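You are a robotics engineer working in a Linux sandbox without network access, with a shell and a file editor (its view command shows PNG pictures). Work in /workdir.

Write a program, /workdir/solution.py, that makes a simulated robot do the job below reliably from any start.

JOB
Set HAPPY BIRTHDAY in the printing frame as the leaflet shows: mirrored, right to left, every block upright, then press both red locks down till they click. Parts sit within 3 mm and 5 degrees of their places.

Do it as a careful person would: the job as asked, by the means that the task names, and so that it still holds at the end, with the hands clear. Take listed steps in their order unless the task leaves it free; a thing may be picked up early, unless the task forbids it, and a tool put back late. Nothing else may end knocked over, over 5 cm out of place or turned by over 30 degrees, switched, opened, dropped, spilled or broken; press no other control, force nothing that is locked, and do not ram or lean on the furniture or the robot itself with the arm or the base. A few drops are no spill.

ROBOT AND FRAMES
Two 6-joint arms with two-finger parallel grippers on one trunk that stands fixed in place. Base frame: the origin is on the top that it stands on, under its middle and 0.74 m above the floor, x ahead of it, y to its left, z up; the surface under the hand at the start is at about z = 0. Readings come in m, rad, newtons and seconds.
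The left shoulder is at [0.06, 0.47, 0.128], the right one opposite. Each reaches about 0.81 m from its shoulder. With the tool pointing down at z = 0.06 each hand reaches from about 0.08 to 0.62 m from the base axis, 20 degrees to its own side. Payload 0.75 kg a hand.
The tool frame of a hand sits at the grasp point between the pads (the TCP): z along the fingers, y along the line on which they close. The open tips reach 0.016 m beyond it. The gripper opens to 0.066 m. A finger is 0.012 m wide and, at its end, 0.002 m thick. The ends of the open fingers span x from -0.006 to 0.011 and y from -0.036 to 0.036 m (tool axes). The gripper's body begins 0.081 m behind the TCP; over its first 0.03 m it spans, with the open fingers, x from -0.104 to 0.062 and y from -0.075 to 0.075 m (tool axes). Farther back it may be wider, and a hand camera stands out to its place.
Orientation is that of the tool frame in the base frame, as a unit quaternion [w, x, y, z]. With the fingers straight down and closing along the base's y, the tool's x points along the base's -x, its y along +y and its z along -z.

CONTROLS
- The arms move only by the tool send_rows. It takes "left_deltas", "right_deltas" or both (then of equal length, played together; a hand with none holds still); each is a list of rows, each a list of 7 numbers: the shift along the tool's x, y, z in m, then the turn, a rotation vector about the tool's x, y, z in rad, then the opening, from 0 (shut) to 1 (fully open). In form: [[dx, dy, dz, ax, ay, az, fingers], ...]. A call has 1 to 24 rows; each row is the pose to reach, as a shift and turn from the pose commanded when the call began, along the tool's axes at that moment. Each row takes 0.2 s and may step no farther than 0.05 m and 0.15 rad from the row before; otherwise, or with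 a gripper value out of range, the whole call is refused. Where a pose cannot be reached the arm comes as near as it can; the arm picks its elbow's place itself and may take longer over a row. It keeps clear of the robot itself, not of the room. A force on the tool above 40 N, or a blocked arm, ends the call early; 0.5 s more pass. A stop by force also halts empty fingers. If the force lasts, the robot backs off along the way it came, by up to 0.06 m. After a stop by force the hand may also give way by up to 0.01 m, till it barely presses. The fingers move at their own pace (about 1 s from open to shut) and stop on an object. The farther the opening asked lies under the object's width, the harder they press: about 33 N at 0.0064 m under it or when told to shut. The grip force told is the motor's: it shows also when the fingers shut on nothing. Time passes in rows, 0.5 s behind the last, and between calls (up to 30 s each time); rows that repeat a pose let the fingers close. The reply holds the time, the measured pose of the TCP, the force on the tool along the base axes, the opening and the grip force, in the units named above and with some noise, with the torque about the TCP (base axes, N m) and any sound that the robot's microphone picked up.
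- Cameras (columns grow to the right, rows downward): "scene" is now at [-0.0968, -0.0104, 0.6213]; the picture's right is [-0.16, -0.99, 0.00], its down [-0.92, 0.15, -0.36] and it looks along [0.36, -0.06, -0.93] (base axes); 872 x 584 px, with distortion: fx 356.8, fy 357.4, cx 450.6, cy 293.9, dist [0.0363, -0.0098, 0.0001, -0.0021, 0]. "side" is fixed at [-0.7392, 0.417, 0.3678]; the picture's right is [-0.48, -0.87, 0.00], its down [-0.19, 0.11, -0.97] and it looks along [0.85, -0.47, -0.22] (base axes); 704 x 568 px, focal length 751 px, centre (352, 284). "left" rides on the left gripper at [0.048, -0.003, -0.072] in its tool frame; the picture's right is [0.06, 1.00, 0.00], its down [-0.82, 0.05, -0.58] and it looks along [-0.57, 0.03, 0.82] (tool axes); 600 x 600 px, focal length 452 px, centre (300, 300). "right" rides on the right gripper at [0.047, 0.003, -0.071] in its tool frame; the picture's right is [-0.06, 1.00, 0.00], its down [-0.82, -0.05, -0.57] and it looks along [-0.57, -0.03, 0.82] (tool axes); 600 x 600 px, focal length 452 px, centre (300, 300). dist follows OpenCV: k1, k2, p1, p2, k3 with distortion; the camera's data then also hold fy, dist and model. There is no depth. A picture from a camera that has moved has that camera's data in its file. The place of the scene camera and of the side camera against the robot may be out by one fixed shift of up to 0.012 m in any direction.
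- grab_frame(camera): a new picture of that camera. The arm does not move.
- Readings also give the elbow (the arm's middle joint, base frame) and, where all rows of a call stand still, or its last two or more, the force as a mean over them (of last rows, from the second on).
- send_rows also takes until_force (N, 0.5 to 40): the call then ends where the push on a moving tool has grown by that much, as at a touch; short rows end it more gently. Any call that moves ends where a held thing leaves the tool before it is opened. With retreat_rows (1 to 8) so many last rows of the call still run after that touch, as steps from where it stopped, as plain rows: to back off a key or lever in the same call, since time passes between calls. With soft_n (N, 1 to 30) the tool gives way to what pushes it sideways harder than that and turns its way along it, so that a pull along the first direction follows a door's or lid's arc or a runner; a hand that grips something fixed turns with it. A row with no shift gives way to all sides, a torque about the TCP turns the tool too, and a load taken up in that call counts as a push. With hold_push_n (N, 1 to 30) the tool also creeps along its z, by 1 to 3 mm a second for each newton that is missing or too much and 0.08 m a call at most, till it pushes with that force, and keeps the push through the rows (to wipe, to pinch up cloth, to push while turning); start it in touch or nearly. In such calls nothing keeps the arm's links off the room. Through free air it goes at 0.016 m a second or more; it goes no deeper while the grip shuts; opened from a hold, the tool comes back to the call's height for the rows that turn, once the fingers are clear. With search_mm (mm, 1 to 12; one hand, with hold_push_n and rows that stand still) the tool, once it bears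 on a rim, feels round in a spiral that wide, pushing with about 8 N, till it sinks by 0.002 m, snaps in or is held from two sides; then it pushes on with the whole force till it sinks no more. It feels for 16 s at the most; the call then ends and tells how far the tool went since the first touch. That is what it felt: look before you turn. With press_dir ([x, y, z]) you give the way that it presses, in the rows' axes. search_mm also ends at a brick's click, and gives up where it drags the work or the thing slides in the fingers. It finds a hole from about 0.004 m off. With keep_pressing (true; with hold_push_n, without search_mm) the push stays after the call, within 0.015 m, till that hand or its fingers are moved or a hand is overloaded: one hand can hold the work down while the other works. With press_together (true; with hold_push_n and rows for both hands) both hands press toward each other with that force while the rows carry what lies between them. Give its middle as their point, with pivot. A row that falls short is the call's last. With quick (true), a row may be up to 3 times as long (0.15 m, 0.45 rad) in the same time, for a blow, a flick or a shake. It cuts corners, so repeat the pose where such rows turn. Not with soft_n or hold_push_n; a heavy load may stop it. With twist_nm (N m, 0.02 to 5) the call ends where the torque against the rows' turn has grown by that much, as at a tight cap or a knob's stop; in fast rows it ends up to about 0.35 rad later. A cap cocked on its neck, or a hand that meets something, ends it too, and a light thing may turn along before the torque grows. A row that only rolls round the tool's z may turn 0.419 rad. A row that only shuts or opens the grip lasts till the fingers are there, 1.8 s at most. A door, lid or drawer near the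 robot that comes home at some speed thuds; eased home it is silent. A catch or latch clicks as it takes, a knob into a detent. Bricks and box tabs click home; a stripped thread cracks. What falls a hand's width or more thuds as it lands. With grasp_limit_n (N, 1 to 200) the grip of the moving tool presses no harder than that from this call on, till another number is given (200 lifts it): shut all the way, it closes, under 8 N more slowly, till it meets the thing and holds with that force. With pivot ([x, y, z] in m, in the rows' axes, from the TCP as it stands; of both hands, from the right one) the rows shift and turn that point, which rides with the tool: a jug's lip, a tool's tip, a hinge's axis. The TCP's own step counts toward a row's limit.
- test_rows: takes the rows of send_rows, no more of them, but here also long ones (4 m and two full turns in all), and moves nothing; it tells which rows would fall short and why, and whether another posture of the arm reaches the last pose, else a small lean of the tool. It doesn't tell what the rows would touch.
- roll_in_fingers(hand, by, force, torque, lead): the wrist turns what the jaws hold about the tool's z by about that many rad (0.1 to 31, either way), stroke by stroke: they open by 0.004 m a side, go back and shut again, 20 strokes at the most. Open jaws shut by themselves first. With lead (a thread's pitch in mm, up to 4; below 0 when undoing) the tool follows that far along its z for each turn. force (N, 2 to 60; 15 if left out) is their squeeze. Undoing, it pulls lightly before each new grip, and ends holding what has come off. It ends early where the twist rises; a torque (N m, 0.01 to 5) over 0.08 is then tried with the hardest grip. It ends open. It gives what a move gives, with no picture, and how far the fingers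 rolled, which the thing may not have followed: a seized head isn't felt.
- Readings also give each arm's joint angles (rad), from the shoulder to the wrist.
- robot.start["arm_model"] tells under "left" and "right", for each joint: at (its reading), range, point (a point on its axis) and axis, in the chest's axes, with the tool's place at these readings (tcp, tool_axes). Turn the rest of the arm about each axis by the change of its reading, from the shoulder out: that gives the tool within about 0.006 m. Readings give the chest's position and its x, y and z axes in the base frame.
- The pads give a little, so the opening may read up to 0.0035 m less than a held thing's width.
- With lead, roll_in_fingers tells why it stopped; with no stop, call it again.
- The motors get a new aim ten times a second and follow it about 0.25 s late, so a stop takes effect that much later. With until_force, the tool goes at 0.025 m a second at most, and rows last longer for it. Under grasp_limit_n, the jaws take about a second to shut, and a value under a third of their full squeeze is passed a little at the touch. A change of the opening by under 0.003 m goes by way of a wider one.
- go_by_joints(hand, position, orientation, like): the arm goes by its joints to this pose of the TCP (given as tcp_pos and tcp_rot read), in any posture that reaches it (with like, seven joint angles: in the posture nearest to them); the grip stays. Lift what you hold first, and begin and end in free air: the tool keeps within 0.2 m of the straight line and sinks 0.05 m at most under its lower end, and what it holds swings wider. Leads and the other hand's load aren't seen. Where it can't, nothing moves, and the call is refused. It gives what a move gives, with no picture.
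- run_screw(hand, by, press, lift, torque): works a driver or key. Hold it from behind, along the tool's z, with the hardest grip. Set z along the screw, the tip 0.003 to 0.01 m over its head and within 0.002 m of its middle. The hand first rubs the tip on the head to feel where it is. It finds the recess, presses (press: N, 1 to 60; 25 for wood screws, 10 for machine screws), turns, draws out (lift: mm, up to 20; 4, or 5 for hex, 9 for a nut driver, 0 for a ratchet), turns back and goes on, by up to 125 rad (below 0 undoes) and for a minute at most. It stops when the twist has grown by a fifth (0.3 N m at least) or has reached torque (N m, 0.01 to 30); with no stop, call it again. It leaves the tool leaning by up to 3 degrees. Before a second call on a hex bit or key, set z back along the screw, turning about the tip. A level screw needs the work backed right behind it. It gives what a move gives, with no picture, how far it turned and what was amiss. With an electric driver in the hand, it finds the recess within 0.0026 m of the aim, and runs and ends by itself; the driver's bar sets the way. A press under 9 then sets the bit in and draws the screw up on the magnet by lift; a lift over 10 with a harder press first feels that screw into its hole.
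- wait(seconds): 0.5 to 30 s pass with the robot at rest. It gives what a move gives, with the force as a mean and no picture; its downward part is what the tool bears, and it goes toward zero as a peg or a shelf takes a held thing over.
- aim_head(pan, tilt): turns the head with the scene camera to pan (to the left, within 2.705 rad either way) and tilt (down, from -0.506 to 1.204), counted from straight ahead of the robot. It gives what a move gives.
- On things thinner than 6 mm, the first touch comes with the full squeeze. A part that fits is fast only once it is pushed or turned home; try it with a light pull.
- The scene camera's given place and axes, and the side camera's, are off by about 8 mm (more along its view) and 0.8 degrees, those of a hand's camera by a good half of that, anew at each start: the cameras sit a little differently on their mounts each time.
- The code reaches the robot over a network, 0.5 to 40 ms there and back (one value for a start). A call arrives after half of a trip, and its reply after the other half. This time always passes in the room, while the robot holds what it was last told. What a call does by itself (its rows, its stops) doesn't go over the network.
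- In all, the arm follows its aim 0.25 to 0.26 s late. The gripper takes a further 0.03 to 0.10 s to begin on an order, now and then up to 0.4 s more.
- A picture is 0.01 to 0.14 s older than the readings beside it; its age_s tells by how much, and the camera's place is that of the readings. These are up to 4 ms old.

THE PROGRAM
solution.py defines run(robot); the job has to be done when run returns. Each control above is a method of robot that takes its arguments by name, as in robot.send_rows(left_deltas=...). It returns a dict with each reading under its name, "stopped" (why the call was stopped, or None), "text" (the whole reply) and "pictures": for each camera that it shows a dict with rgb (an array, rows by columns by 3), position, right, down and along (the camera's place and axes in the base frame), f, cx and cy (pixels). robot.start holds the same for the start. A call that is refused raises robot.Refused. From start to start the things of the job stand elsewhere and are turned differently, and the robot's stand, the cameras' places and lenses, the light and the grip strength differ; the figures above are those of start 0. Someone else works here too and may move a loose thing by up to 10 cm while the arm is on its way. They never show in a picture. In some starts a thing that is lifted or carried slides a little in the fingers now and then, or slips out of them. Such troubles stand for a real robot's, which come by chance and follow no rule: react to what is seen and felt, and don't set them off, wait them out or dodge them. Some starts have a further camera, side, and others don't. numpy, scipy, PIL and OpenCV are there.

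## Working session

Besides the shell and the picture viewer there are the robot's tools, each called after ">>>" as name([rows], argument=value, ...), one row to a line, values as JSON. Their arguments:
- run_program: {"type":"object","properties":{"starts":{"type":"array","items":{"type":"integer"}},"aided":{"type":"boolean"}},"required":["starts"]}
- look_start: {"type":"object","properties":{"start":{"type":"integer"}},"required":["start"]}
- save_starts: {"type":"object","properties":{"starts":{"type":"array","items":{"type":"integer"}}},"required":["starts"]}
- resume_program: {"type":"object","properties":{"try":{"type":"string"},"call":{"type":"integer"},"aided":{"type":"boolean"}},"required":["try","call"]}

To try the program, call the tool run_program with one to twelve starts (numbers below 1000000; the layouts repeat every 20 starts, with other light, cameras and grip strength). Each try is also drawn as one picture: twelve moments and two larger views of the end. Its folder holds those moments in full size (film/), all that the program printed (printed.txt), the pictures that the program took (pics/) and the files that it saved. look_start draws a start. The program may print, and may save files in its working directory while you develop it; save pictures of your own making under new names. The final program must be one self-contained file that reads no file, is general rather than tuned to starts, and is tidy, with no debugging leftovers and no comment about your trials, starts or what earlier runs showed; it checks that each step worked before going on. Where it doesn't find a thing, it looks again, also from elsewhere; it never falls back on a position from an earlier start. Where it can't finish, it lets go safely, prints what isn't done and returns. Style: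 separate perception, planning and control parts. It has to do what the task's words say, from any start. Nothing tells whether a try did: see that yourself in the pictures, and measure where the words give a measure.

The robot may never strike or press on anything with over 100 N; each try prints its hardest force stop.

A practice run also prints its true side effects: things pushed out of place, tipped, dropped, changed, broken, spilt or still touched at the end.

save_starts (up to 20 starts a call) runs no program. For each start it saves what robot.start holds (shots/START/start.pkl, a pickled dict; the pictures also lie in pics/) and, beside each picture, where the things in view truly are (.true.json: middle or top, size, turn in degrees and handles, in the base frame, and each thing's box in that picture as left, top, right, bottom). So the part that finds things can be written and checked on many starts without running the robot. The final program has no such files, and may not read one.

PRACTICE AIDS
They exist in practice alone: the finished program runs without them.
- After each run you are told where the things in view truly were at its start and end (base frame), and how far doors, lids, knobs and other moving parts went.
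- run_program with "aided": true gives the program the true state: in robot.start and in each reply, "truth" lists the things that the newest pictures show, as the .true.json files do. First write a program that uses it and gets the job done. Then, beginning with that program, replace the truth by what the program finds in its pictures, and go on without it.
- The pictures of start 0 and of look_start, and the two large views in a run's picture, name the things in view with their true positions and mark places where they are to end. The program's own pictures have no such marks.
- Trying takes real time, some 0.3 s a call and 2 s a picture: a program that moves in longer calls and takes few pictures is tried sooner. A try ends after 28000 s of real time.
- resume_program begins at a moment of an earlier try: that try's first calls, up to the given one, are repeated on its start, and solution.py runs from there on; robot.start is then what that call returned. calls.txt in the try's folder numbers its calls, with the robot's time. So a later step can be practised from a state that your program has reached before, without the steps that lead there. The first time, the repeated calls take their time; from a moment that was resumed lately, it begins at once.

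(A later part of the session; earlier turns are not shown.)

View /workdir/v/mm.png

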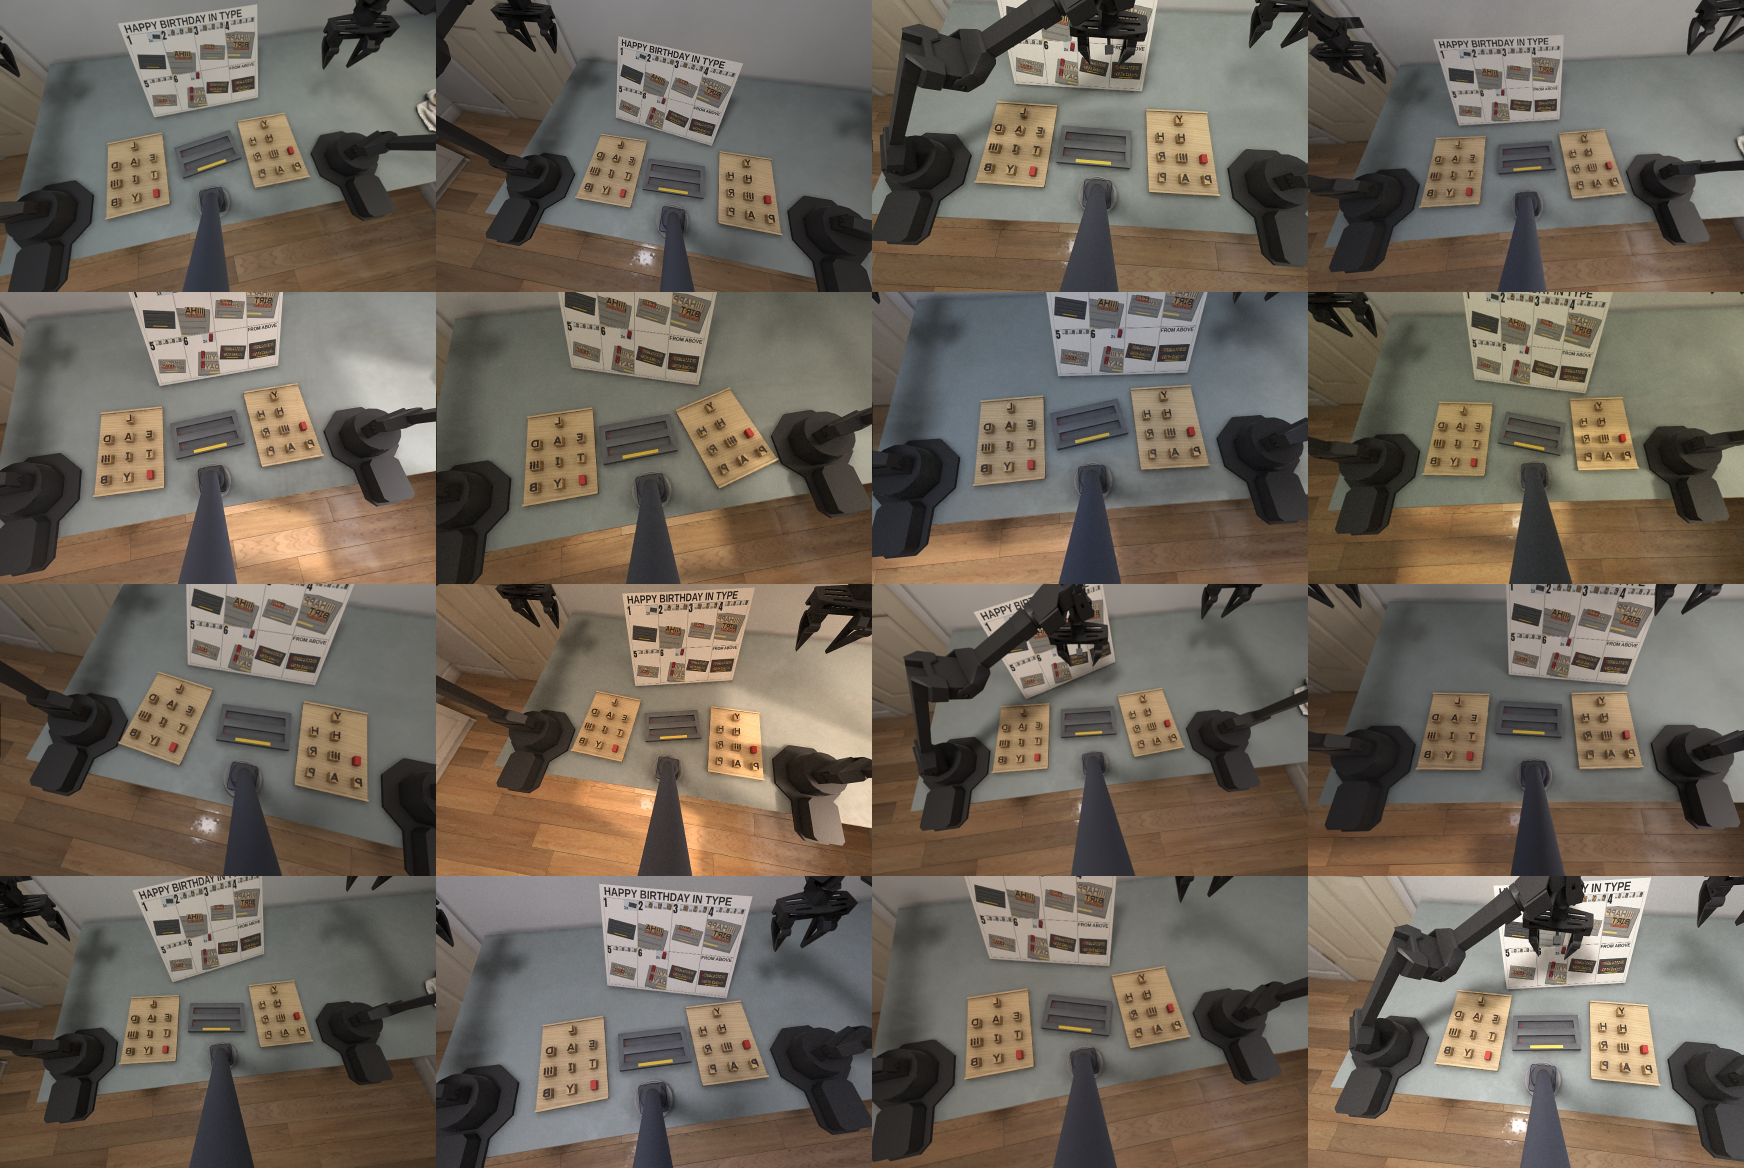

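```bash
cd /workdir; cat > solution.py <<'EOF'
import numpy as np, pickle, time
from scipy.spatial.transform import Rotation as Rot
np.set_printoptions(precision=4,suppress=True,linewidth=200)
def q2R(q): return Rot.from_quat([q[1],q[2],q[3],q[0]]).as_matrix()
def down(yaw,tilt=0):
    return Rot.from_euler('z',yaw,degrees=True).as_matrix()@np.diag([-1.,1,-1])@Rot.from_euler('y',tilt,degrees=True).as_matrix()
class Arm:
    def __init__(s,robot,side):
        s.r=robot;s.side=side;s.p=np.array(robot.start[side+'_tcp_pos']);s.R=down(0);s.g=1.
    def go(s,p,R,g=None,step=0.04,hold=0,**kw):
        g=s.g if g is None else g
        d=s.R.T@(np.array(p)-s.p); w=Rot.from_matrix(s.R.T@R).as_rotvec()
        n=int(max(1,np.ceil(np.linalg.norm(d)/step),np.ceil(np.linalg.norm(w)/0.13)))
        rows=[list(d*k/n)+list(w*k/n)+[g] for k in range(1,n+1)]
        rows+=[rows[-1]]*hold
        t=time.time()
        r=s.r.send_rows(**{s.side+'_deltas':rows},**kw)
        s.p=np.array(p);s.R=R;s.g=g
        print('go',s.side,s.p,'got',np.array(r[s.side+'_tcp_pos'])-s.p,np.degrees(Rot.from_matrix(q2R(r[s.side+'_tcp_rot'])@R.T).as_rotvec()),r['stopped'],list(r['pictures'].keys()),r[s.side+'_force'],r['time'],time.time()-t)
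        return r
def run(robot):
    L=Arm(robot,'left');R=Arm(robot,'right')
    r=L.go([0.2,0.25,0.2],down(-90));print(r['text']);print(r.keys())
    r=robot.grab_frame(camera='left');print(r['text']);print(r.keys())
    L.go([0.13,0.25,0.12],down(-90));robot.grab_frame(camera='left')
    L.go([0.12,0.18,0.06],down(-90));robot.grab_frame(camera='left')
    L.go([0.16,0.06,0.10],down(-90));robot.grab_frame(camera='left')
    L.go([0.18,0.06,0.05],down(-90));robot.grab_frame(camera='left')
    L.go([0.18,-0.05,0.05],down(-90));robot.grab_frame(camera='left')
    robot.grab_frame(camera='scene');robot.grab_frame(camera='side')
    L.go([0.16,0.0,0.16],down(-90));robot.grab_frame(camera='left')
    L.go([0.2,0.0,0.16],down(0));robot.grab_frame(camera='left')
    L.go([0.24,-0.05,0.13],down(0,-25));robot.grab_frame(camera='left')
    L.go([0.2,0.0,0.16],down(0))
    L.go([0.2,0.3,0.2],down(-90))
    R.go([0.15,-0.25,0.15],down(90));robot.grab_frame(camera='right')
    R.go([0.12,-0.29,0.06],down(90));robot.grab_frame(camera='right')
    R.go([0.14,0.0,0.10],down(90));robot.grab_frame(camera='right')
    R.go([0.14,0.06,0.045],down(90));robot.grab_frame(camera='right')
    R.go([0.14,0.06,0.045],down(90),g=0.38,hold=5);robot.grab_frame(camera='right')
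    R.go([0.14,0.06,0.045],down(90),g=0.0,hold=5);robot.grab_frame(camera='right')
    robot.grab_frame(camera='side')
    R.go([0.14,0.0,0.15],down(90))
    R.go([0.2,-0.3,0.2],down(90))
    r=robot.aim_head(pan=0,tilt=0.8);print(r['text'],list(r['pictures'].keys()))
    robot.grab_frame(camera='scene')
EOF
```

```text
(no output)
```

>>> run_program(starts=[0], aided=true)

```text
start 0: the program ran to its end; ended at 37 s after 39 calls; force stops 0; side effects: none; picture: runs/002_start0/film.png
truly, at the start (base frame, m): printing frame middle [0.161, 0.001, 0.009], turned -91.0 degrees; candle ornament block middle [0.12, -0.235, 0.02], turned -90.0 degrees; letter h block middle [0.18, -0.175, 0.02], turned -88.0 degrees; letter a block middle [0.175, 0.239, 0.02], turned -93.0 degrees; letter p block middle [0.06, -0.175, 0.02], turned -94.0 degrees; letter p block middle [0.06, -0.295, 0.02], turned -87.0 degrees; letter y block middle [0.24, -0.235, 0.02], turned -88.0 degrees; candle ornament block middle [0.115, 0.3, 0.02], turned -91.0 degrees; letter b block middle [0.055, 0.301, 0.02], turned -87.0 degrees; letter i block middle [0.115, 0.24, 0.02], turned -90.0 degrees; letter r block middle [0.12, -0.175, 0.02], turned -84.0 degrees; letter t block middle [0.114, 0.18, 0.02], turned -94.0 degrees; letter h block middle [0.18, -0.235, 0.02], turned -89.0 degrees; letter d block middle [0.175, 0.299, 0.02], turned -91.0 degrees; letter a block middle [0.06, -0.235, 0.02], turned -92.0 degrees; letter y block middle [0.055, 0.241, 0.02], turned -90.0 degrees
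truly, at the end (base frame, m): printing frame middle [0.161, 0.001, 0.009], turned -91.0 degrees; candle ornament block middle [0.12, -0.235, 0.02], turned -90.0 degrees; letter h block middle [0.18, -0.175, 0.02], turned -88.0 degrees; letter a block middle [0.175, 0.239, 0.02], turned -93.0 degrees; letter p block middle [0.06, -0.175, 0.02], turned -94.0 degrees; letter p block middle [0.06, -0.295, 0.02], turned -87.0 degrees; letter y block middle [0.24, -0.235, 0.02], turned -88.0 degrees; candle ornament block middle [0.115, 0.3, 0.02], turned -91.0 degrees; letter b block middle [0.055, 0.301, 0.02], turned -87.0 degrees; letter i block middle [0.115, 0.24, 0.02], turned -90.0 degrees; letter r block middle [0.12, -0.175, 0.02], turned -84.0 degrees; letter t block middle [0.114, 0.18, 0.02], turned -94.0 degrees; letter h block middle [0.18, -0.235, 0.02], turned -89.0 degrees; letter d block middle [0.175, 0.299, 0.02], turned -91.0 degrees; letter a block middle [0.06, -0.235, 0.02], turned -92.0 degrees; letter y block middle [0.055, 0.241, 0.02], turned -90.0 degrees
 [] [-0.6, 4.5, -0.8] 9.0 0.8939197063446045
go left [0.16 0.   0.16] got [ 0.0023 -0.0012 -0.0115] [ 2.0258  0.4052 -0.1621] None [] [2.0, -2.9, 0.3] 10.5 1.0811183452606201
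go left [0.2  0.   0.16] got [-0.0026  0.0022 -0.0027] [ 1.1458  0.4583 -0.9167] None [] [0.0, 2.4, -0.8] 13.7 2.2360355854034424
go left [ 0.24 -0.05  0.13] got [ 0.0003  0.0042 -0.0039] [ 1.5534  0.8745 -0.1251] None [] [-0.3, 4.0, -1.5] 15.1 1.1374642848968506
go left [0.2  0.   0.16] got [-0.0014 -0.0022 -0.0093] [2.0624 0.1146 0.    ] None [] [1.8, -5.6, 1.2] 16.5 1.011913776397705
go left [0.2 0.3 0.2] got [-0.0001 -0.0011  0.0016] [0.6483 0.4862 0.1621] None [] [0.9, -2.5, 1.0] 19.6 2.222688913345337
go right [ 0.15 -0.25  0.15] got [ 0.0005 -0.0024  0.0044] [-0.4862  0.1621 -0.6483] None [] [-0.2, 0.3, 1.2] 22.8 2.2141335010528564
go right [ 0.12 -0.29  0.06] got [ 0.0032 -0.0024  0.0038] [-0.8908  0.2429  0.081 ] None [] [1.1, 1.6, -0.5] 23.9 0.8528387546539307
go right [0.14 0.   0.1 ] got [ 0.0015 -0.0067 -0.0042] [-1.3776  0.2431  0.1621] None [] [-0.2, -3.4, -0.8] 26.1 1.2367396354675293
go right [0.14  0.06  0.045] got [ 0.0028 -0.0062 -0.0037] [-1.4587  0.1621  0.1621] None [] [-1.3, -5.5, -0.2] 27.2 0.8815369606018066
go right [0.14  0.06  0.045] got [ 0.002  -0.0048 -0.0042] [-1.3776  0.2431  0.1621] None [] [-0.5, -5.5, -0.2] 29.6 1.1995255947113037
go right [0.14  0.06  0.045] got [ 0.0019 -0.0045 -0.0043] [-1.3776  0.2431  0.1621] None [] [0.1, -2.5, -0.3] 31.8 1.2746615409851074
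go right [0.14 0.   0.15] got [-0.0008  0.0009 -0.0129] [-1.7017  0.2431  0.    ] None [] [0.2, 5.7, -0.4] 33.2 1.0249521732330322
go right [ 0.2 -0.3  0.2] got [0.0005 0.0025 0.0015] [-0.5673  0.4052  0.    ] None [] [1.6, 1.2, 1.3] 35.3 1.4995009899139404
time: 36.6
left_tcp_pos: [0.1989, 0.3013, 0.2014]
left_tcp_rot: [-0.009, 0.707, 0.707, 0.001]
left_force: [-0.5, -1.0, 0.9]
left_moment: [0.0, -0.04, 0.01]
left_gripper_width: 0.0661
left_grasp_force: 0.1
left_joint angles: [0.881, -0.45, 0.0, 2.098, 0.0, 1.513, -0.689]
left_elbow: [0.0109, 0.5289, 0.424]
right_tcp_pos: [0.1998, -0.298, 0.2011]
right_tcp_rot: [0.007, 0.708, -0.706, 0.001]
right_force: [1.1, 1.5, 1.6]
right_moment: [0.04, -0.04, -0.03]
right_gripper_width: 0.0
right_grasp_force: 25.3
right_joint angles: [0.887, -0.443, 0.0, 2.093, 0.0, 1.504, -0.686]
right_elbow: [0.013, -0.5281, 0.4249]
chest position: [-0.0, 0.0003, 0.1281]
chest axes: [[1.0, 0.0, 0.0], [0.0, 1.0, 0.0], [0.0, 0.0, 1.0]]
head pan, tilt: [0.0, 0.798] []
```

```bash
cd /workdir; ls runs/002_start0 runs/002_start0/pics runs/002_start0/film; head -60 runs/002_start0/printed.txt; head -20 runs/002_start0/calls.txt
cat > mont.py <<'EOF'
import sys,cv2,numpy as np
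def mont(files,out,cols=3,size=None,label=True):
    ims=[cv2.imread(f) if isinstance(f,str) else f for f in files]
    size=size or ims[0].shape[1::-1]
    ims=[cv2.resize(i,size,interpolation=cv2.INTER_AREA) for i in ims]
    if label:
        for f,i in zip(files,ims):
            if isinstance(f,str): cv2.putText(i,f.split('/')[-1][:-4],(4,16),0,0.5,(0,255,255),1)
    while len(ims)%cols: ims.append(np.zeros_like(ims[0]))
    cv2.imwrite(out,np.vstack([np.hstack(ims[k:k+cols]) for k in range(0,len(ims),cols)]))
if __name__=='__main__':
    out,cols,w=sys.argv[1],int(sys.argv[2]),int(sys.argv[3])
    f=sys.argv[4:]; s=cv2.imread(f[0]).shape
    mont(f,out,cols,(w,w*s[0]//s[1]))
EOF
python3 mont.py v/a.png 3 600 $(ls runs/002_start0/pics/*left.png | tail -9)
```

```text
runs/002_start0:
calls.txt
film
film.png
pics
printed.txt
solution.py

runs/002_start0/film:
00_0s.png
01_6s.png
02_6s.png
03_9s.png
04_15s.png
05_23s.png
06_23s.png
07_30s.png
08_35s.png
09_37s.png
10_37s.png
11_37s.png

runs/002_start0/pics:
000_left.json
000_left.png
000_right.json
000_right.png
000_scene.json
000_scene.png
000_side.json
000_side.png
002_left.json
002_left.png
004_left.json
004_left.png
007_left.json
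007_left.png
009_left.json
009_left.png
011_left.json
011_left.png
013_left.json
013_left.png
014_scene.json
014_scene.png
015_side.json
015_side.png
017_left.json
017_left.png
019_left.json
019_left.png
022_left.json
022_left.png
027_right.json
027_right.png
029_right.json
029_right.png
031_right.json
031_right.png
033_right.json
033_right.png
036_right.json
036_right.png
038_right.json
038_right.png
039_side.json
039_side.png
044_scene.json
044_scene.png
go left [0.2  0.25 0.2 ] got [-0.0002  0.0047  0.0041] [0.4862 0.1621 0.8104] None [] [0.0, 0.8, 0.6] 3.2 2.4887027740478516
time: 3.2
left_tcp_pos: [0.1998, 0.2547, 0.2041]
left_tcp_rot: [-0.004, 0.702, 0.712, 0.002]
left_force: [0.0, 0.8, 0.6]
left_moment: [0.06, 0.03, 0.03]
left_gripper_width: 0.0661
left_grasp_force: 0.0
left_joint angles: [0.997, -0.328, 0.0, 1.991, -0.003, 1.487, -0.562]
left_elbow: [0.038, 0.504, 0.431]
right_tcp_pos: [0.3661, -0.4557, 0.2379]
right_tcp_rot: [-0.009, 0.0, 1.0, -0.002]
right_force: [1.1, 0.7, 1.0]
right_moment: [0.04, -0.01, 0.03]
right_gripper_width: 0.0661
right_grasp_force: 0.1
right_joint angles: [0.049, -0.162, 0.0, 1.721, -0.003, 1.602, 0.047]
right_elbow: [0.0702, -0.47, 0.4339]
left joints allow a turn about the tool's z of: [2.443, -3.491]
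chest position: [-0.0, 0.0003, 0.1281]
chest axes: [[1.0, 0.0, 0.0], [0.0, 1.0, 0.0], [0.0, 0.0, 1.0]]
head pan, tilt: [-0.164, 1.201]
dict_keys(['stopped', 'text', 'time', 'left_tcp_pos', 'left_tcp_rot', 'left_force', 'left_moment', 'left_gripper_width', 'left_grasp_force', 'left_joint angles', 'left_elbow', 'right_tcp_pos', 'right_tcp_rot', 'right_force', 'right_moment', 'right_gripper_width', 'right_grasp_force', 'right_joint angles', 'right_elbow', "left joints allow a turn about the tool's z of", 'chest position', 'chest axes', 'head pan, tilt', 'truth', 'pictures'])
taken
dict_keys(['stopped', 'text', 'taken', 'truth', 'pictures'])
go left [0.13 0.25 0.12] got [0.0012 0.0025 0.0036] [1.0535 0.081  0.1621] None [] [1.2, -2.4, 0.8] 4.4 0.884406328201294
go left [0.12 0.18 0.06] got [0.0001 0.0082 0.0023] [ 1.2966  0.1621 -0.1621] None [] [-0.4, 2.2, 0.1] 5.5 0.8774869441986084
go left [0.16 0.06 0.1 ] got [-0.0041  0.0062 -0.0005] [ 1.2966  0.1621 -0.3241] None [] [-0.5, 2.3, -0.3] 6.9 1.042478084564209
go left [0.18 0.06 0.05] got [-0.0019  0.0009  0.0031] [ 0.8104  0.1621 -0.1621] None [] [-0.2, -0.8, 0.9] 7.9 0.7496044635772705
go left [ 0.18 -0.05  0.05] got [ 0.0028  0.0075 -0.0028] [ 1.4586  0.3241 -0.1621] None [] [-0.6, 4.5, -0.8] 9.0 0.8939197063446045
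go left [0.16 0.   0.16] got [ 0.0023 -0.0012 -0.0115] [ 2.0258  0.4052 -0.1621] None [] [2.0, -2.9, 0.3] 10.5 1.0811183452606201
go left [0.2  0.   0.16] got [-0.0026  0.0022 -0.0027] [ 1.1458  0.4583 -0.9167] None [] [0.0, 2.4, -0.8] 13.7 2.2360355854034424
go left [ 0.24 -0.05  0.13] got [ 0.0003  0.0042 -0.0039] [ 1.5534  0.8745 -0.1251] None [] [-0.3, 4.0, -1.5] 15.1 1.1374642848968506
go left [0.2  0.   0.16] got [-0.0014 -0.0022 -0.0093] [2.0624 0.1146 0.    ] None [] [1.8, -5.6, 1.2] 16.5 1.011913776397705
go left [0.2 0.3 0.2] got [-0.0001 -0.0011  0.0016] [0.6483 0.4862 0.1621] None [] [0.9, -2.5, 1.0] 19.6 2.222688913345337
go right [ 0.15 -0.25  0.15] got [ 0.0005 -0.0024  0.0044] [-0.4862  0.1621 -0.6483] None [] [-0.2, 0.3, 1.2] 22.8 2.2141335010528564
go right [ 0.12 -0.29  0.06] got [ 0.0032 -0.0024  0.0038] [-0.8908  0.2429  0.081 ] None [] [1.1, 1.6, -0.5] 23.9 0.8528387546539307
go right [0.14 0.   0.1 ] got [ 0.0015 -0.0067 -0.0042] [-1.3776  0.2431  0.1621] None [] [-0.2, -3.4, -0.8] 26.1 1.2367396354675293
go right [0.14  0.06  0.045] got [ 0.0028 -0.0062 -0.0037] [-1.4587  0.1621  0.1621] None [] [-1.3, -5.5, -0.2] 27.2 0.8815369606018066
go right [0.14  0.06  0.045] got [ 0.002  -0.0048 -0.0042] [-1.3776  0.2431  0.1621] None [] [-0.5, -5.5, -0.2] 29.6 1.1995255947113037
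go right [0.14  0.06  0.045] got [ 0.0019 -0.0045 -0.0043] [-1.3776  0.2431  0.1621] None [] [0.1, -2.5, -0.3] 31.8 1.2746615409851074
go right [0.14 0.   0.15] got [-0.0008  0.0009 -0.0129] [-1.7017  0.2431  0.    ] None [] [0.2, 5.7, -0.4] 33.2 1.0249521732330322
go right [ 0.2 -0.3  0.2] got [0.0005 0.0025 0.0015] [-0.5673  0.4052  0.    ] None [] [1.6, 1.2, 1.3] 35.3 1.4995009899139404
time: 36.6
left_tcp_pos: [0.1989, 0.3013, 0.2014]
left_tcp_rot: [-0.009, 0.707, 0.707, 0.001]
left_force: [-0.5, -1.0, 0.9]
left_moment: [0.0, -0.04, 0.01]
left_gripper_width: 0.0661
left_grasp_force: 0.1
left_joint angles: [0.881, -0.45, 0.0, 2.098, 0.0, 1.513, -0.689]
left_elbow: [0.0109, 0.5289, 0.424]
right_tcp_pos: [0.1998, -0.298, 0.2011]
right_tcp_rot: [0.007, 0.708, -0.706, 0.001]
right_force: [1.1, 1.5, 1.6]
right_moment: [0.04, -0.04, -0.03]
right_gripper_width: 0.0
right_grasp_force: 25.3
right_joint angles: [0.887, -0.443, 0.0, 2.093, 0.0, 1.504, -0.686]
right_elbow: [0.013, -0.5281, 0.4249]
1 3.2 s send_rows
2 3.2 s grab_frame
3 4.4 s send_rows
4 4.4 s grab_frame
5 5.5 s send_rows
6 5.6 s grab_frame
7 6.9 s send_rows
8 6.9 s grab_frame
9 7.9 s send_rows
10 7.9 s grab_frame
11 9.0 s send_rows
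12 9.1 s grab_frame
13 9.1 s grab_frame
14 9.1 s grab_frame
15 10.5 s send_rows
16 10.5 s grab_frame
17 13.7 s send_rows
18 13.7 s grab_frame
19 15.1 s send_rows
20 15.1 s grab_frame
```

View /workdir/v/a.png

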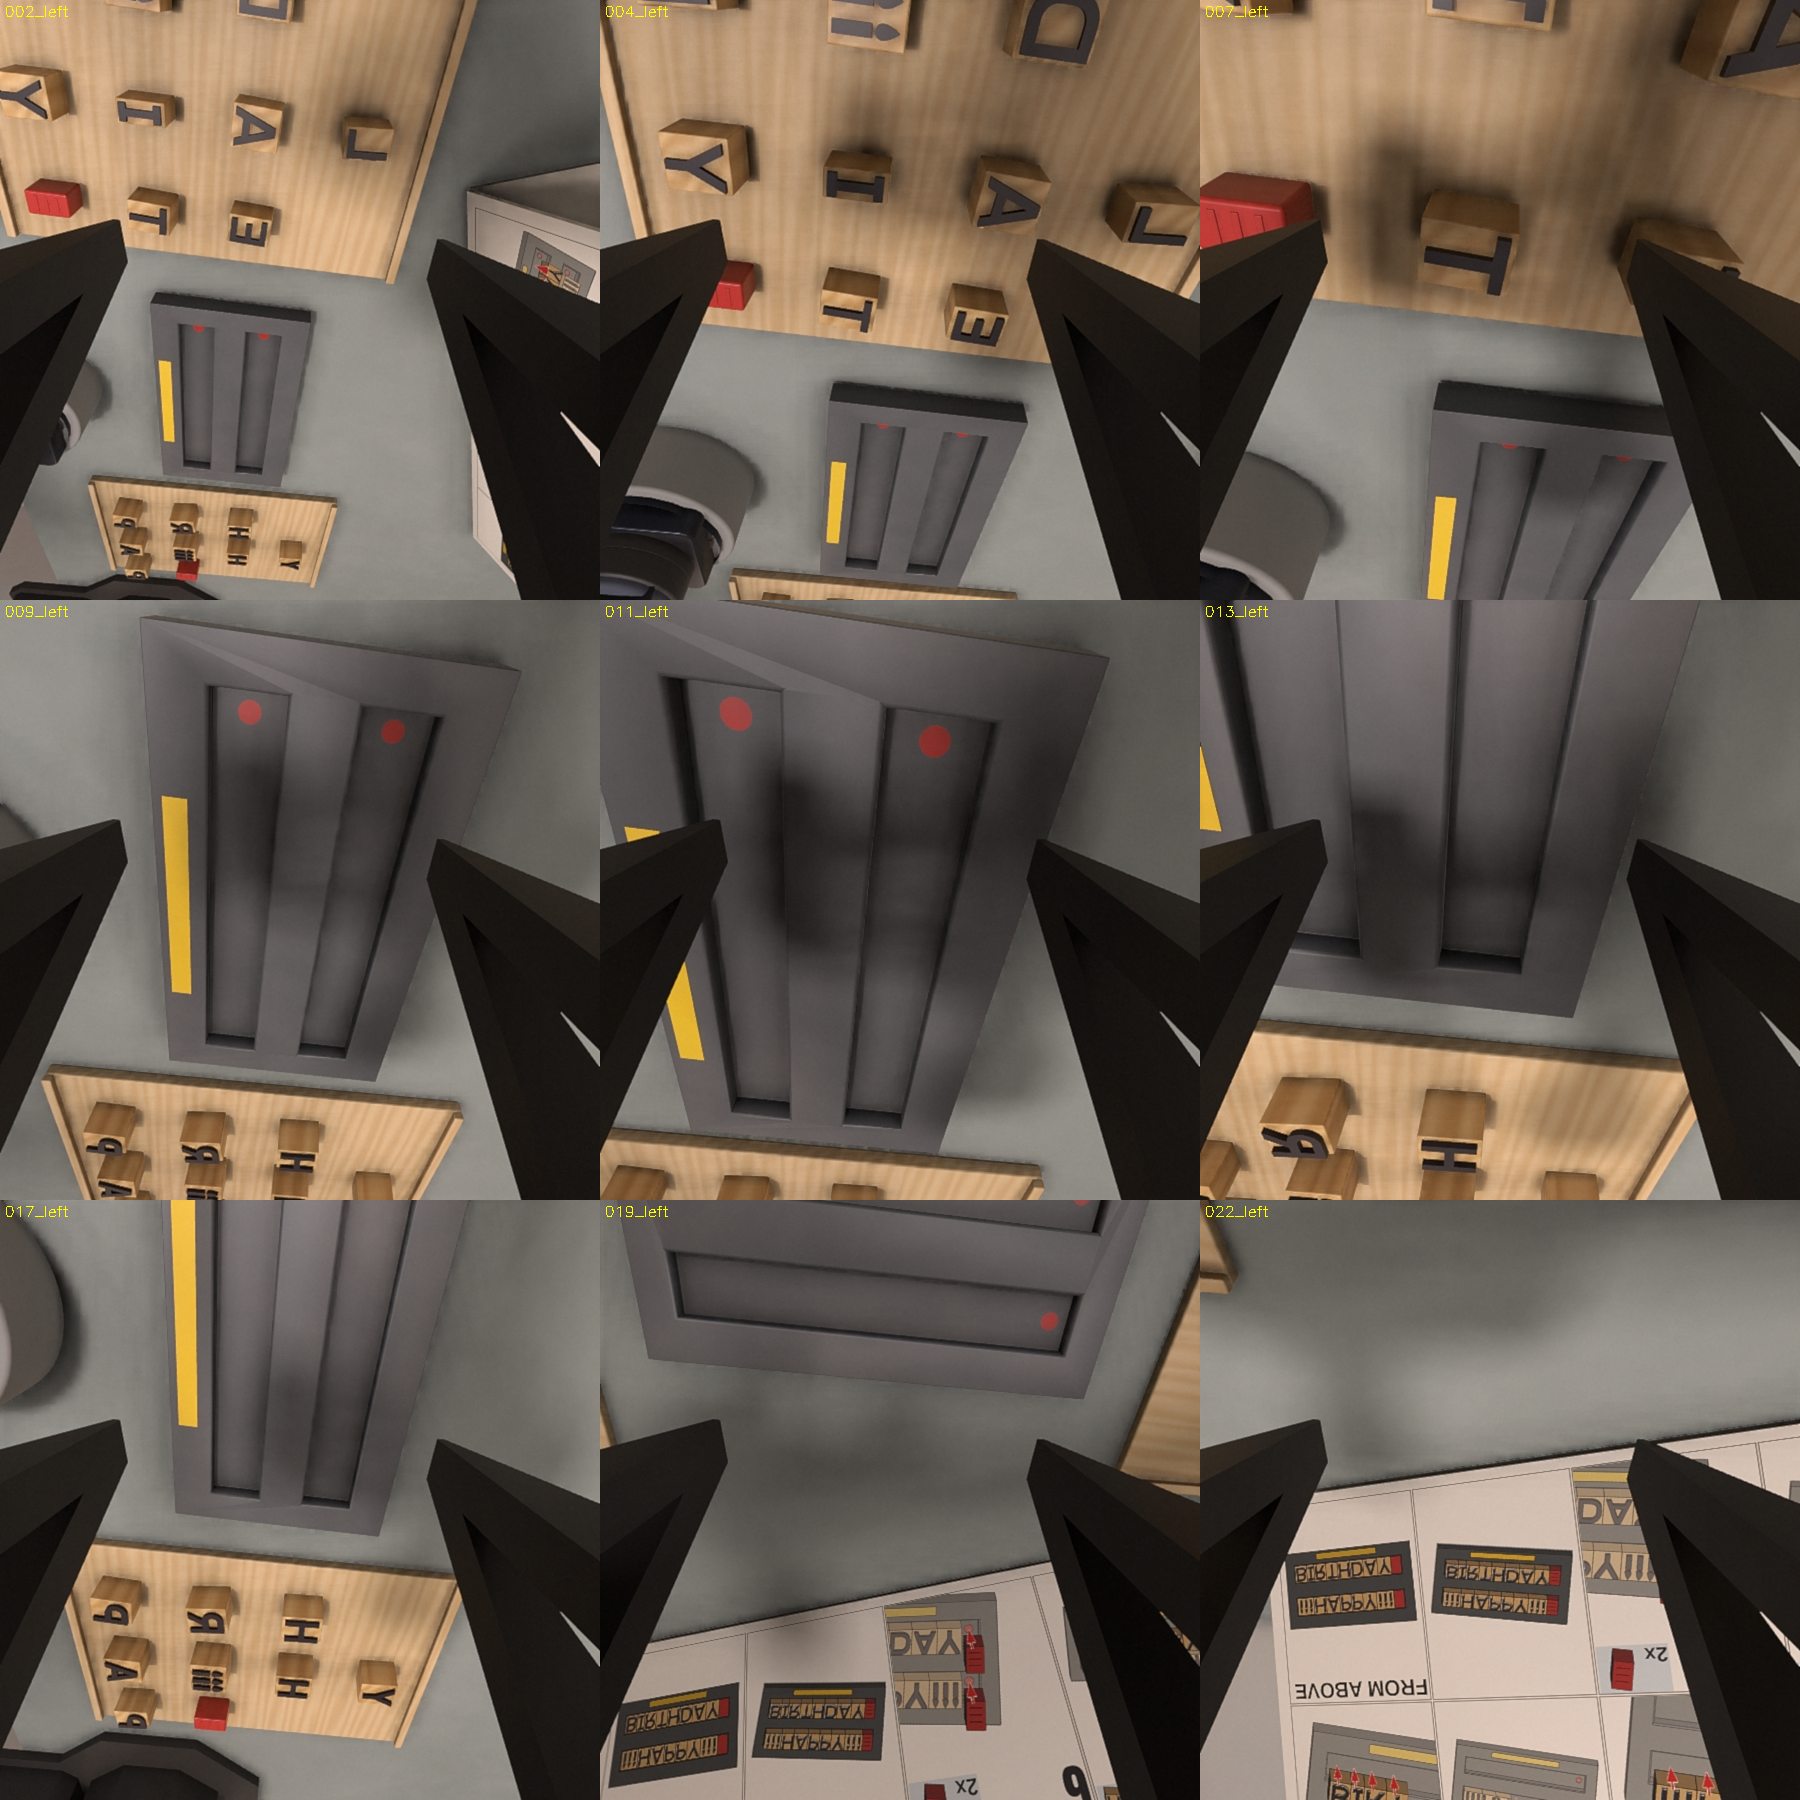

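```bash
cd /workdir; python3 mont.py v/a.png 3 600 $(ls runs/002_start0/pics/*right.png | tail -6); python3 -c "
import cv2,numpy as np
a=cv2.imread('runs/002_start0/pics/044_scene.png'); b=cv2.imread('runs/002_start0/pics/022_left.png')[::-1,::-1]
a=cv2.resize(a[110:400,190:490],None,fx=3,fy=3,interpolation=cv2.INTER_CUBIC)
b=cv2.resize(b[0:290,100:540],None,fx=3,fy=3,interpolation=cv2.INTER_CUBIC)
cv2.imwrite('v/b.png',np.hstack([a,b[:,200:1300]]))"
```

```text
(no output)
```

View /workdir/v/a.png

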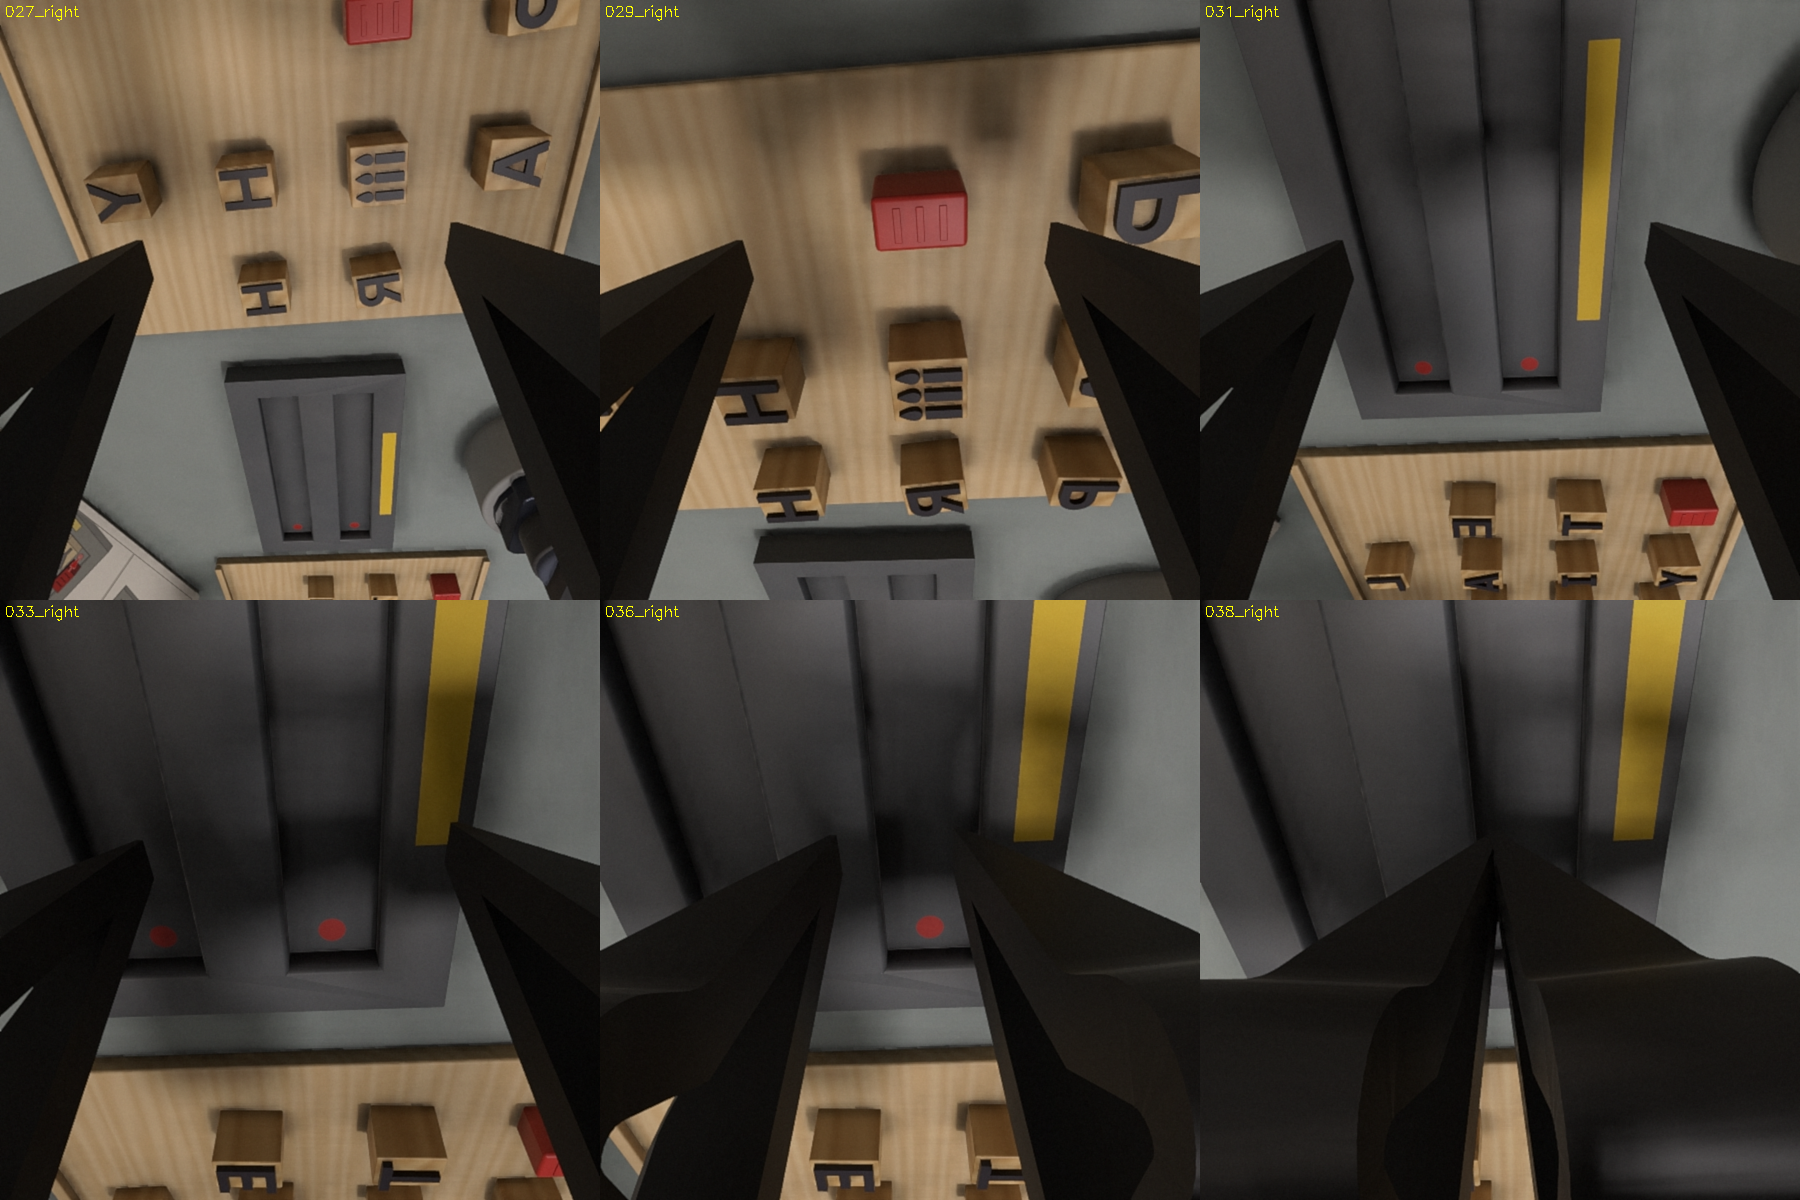

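View /workdir/v/b.png

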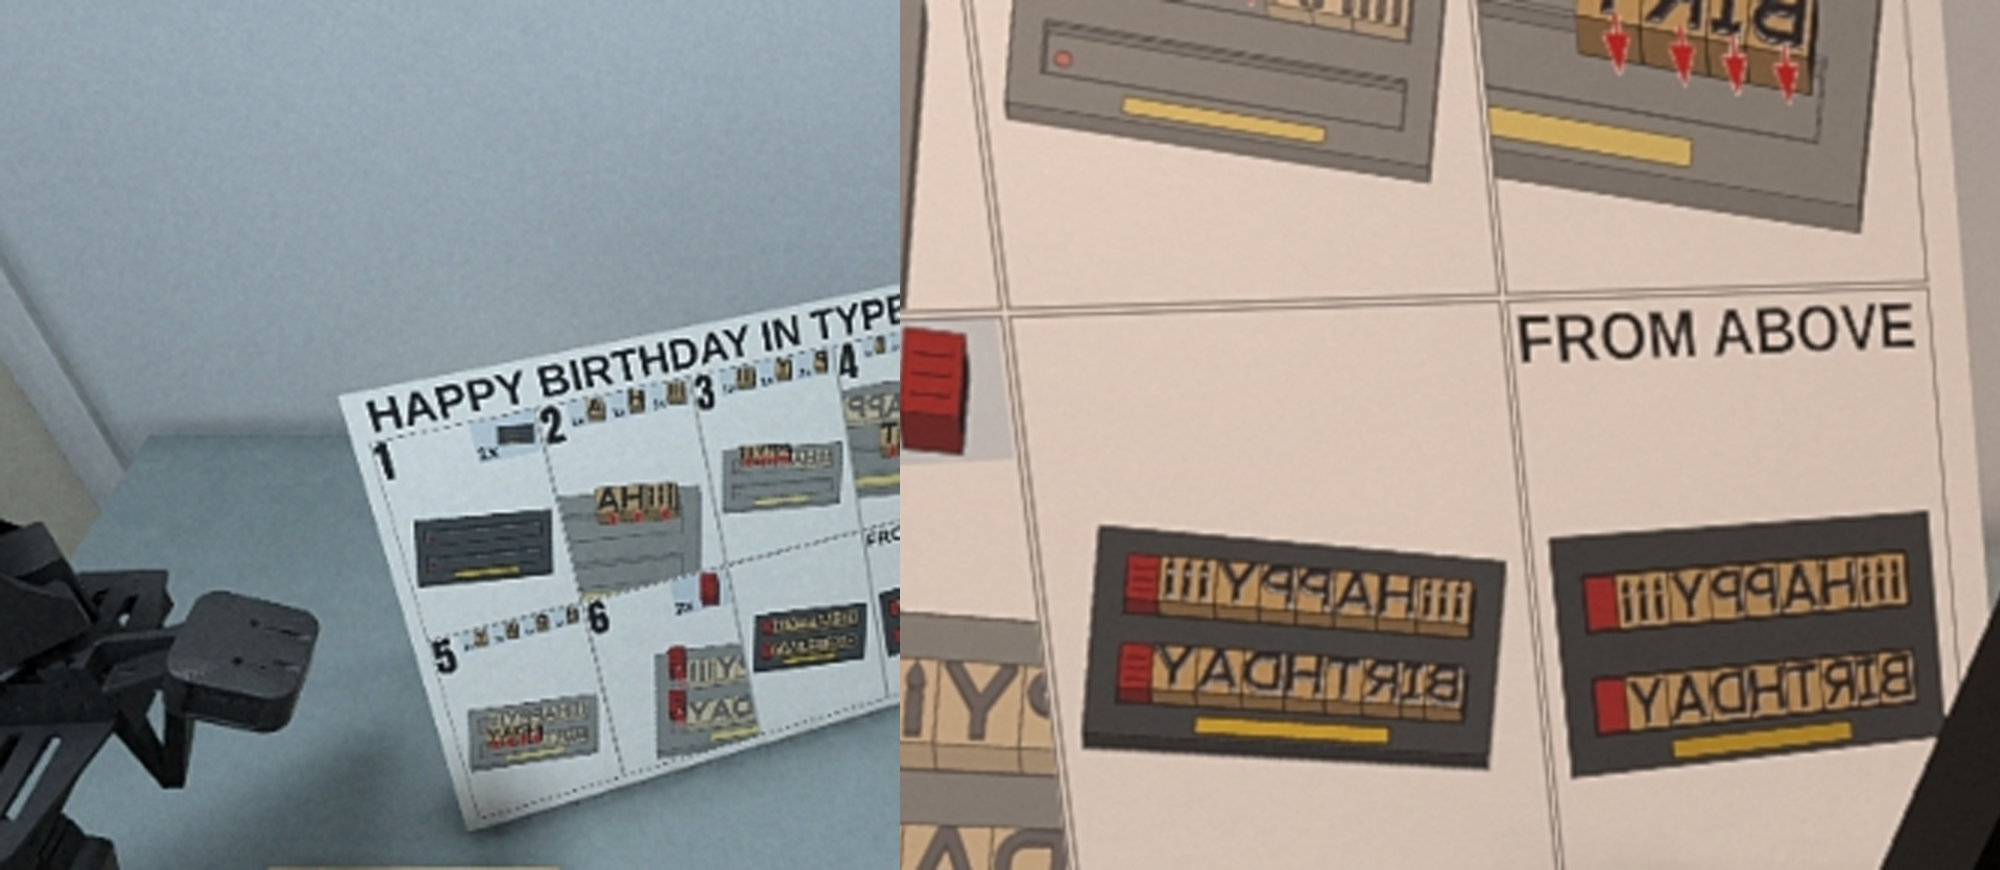

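```bash
cd /workdir; cat > t1.py <<'EOF'
import pickle,numpy as np,cv2
from scipy.spatial.transform import Rotation as Rot
np.set_printoptions(precision=4,suppress=True,linewidth=200)
def q2R(q): return Rot.from_quat([q[1],q[2],q[3],q[0]]).as_matrix()
tiles=[]
for i in range(0,20):
    d=pickle.load(open(f'shots/{i}/start.pkl','rb'))
    for s in ('left','right'):
        p=d['pictures'][s];R=q2R(d[s+'_tcp_rot'])
        if i<5:print(i,s,R.T@(p['position']-d[s+'_tcp_pos']),R.T@p['right'],R.T@p['along'],p['f'],p['cx'],p['cy'],p.get('dist'),d[s+'_gripper_width'])
        if i<10: tiles.append(cv2.resize(p['rgb'][...,::-1],(300,300),interpolation=cv2.INTER_AREA))
cv2.imwrite('v/a.png',np.vstack([np.hstack(tiles[k:k+5]) for k in range(0,20,5)]))
a=cv2.imread('runs/002_start0/pics/011_left.png');b=cv2.imread('runs/002_start0/pics/029_right.png');c=cv2.imread('runs/002_start0/pics/013_left.png');e=cv2.imread('runs/002_start0/pics/007_left.png')
g=lambda x:(255*(x/255.)**0.6).astype(np.uint8)
z=lambda x:cv2.resize(x,None,fx=4,fy=4,interpolation=cv2.INTER_CUBIC)
cv2.imwrite('v/b.png',np.vstack([np.hstack([z(g(a[60:200,220:420])),z(g(b[140:280,230:430]))]),np.hstack([z(g(c[280:420,150:350])),z(g(e[160:300,0:340]))[:,list(range(0,300))+list(range(860,1360))]])]))
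EOF
python3 t1.py
```

```text
0 left [ 0.0471 -0.0033 -0.0708] [0.0595 0.9982 0.0008] [-0.5739  0.0335  0.8183] 451.5 300.0 300.0 None 0.0661
0 right [ 0.0481  0.0033 -0.0714] [-0.0602  0.9981  0.0017] [-0.573  -0.0361  0.8188] 451.5 300.0 300.0 None 0.0661
1 left [ 0.048  -0.0034 -0.0705] [ 0.0592  0.9982 -0.0009] [-0.5764  0.0349  0.8164] 451.5 300.0 300.0 None 0.0659
1 right [ 0.0474  0.0033 -0.0716] [-0.0604  0.9981 -0.0002] [-0.5748 -0.0347  0.8175] 451.5 300.0 300.0 None 0.0659
2 left [ 0.0471 -0.0026 -0.071 ] [0.0582 0.9983 0.0006] [-0.5729  0.0329  0.8189] 451.5 300.0 300.0 None 0.066
2 right [ 0.0479  0.0028 -0.0715] [-0.0612  0.9981  0.0007] [-0.5739 -0.0359  0.8181] 451.5 300.0 300.0 None 0.066
3 left [ 0.0472 -0.0023 -0.071 ] [0.0605 0.9982 0.0003] [-0.574   0.0346  0.8182] 451.5 300.0 300.0 None 0.0659
3 right [ 0.0476  0.0025 -0.0713] [-0.0606  0.9982 -0.0012] [-0.5748 -0.0338  0.8175] 451.5 300.0 300.0 None 0.0659
4 left [ 0.0475 -0.0037 -0.0702] [ 0.0603  0.9982 -0.0008] [-0.574   0.0352  0.818 ] 451.5 300.0 300.0 None 0.066
4 right [ 0.0479  0.0032 -0.0714] [-0.0586  0.9982 -0.0014] [-0.5734 -0.0326  0.8186] 451.5 300.0 300.0 None 0.066
```

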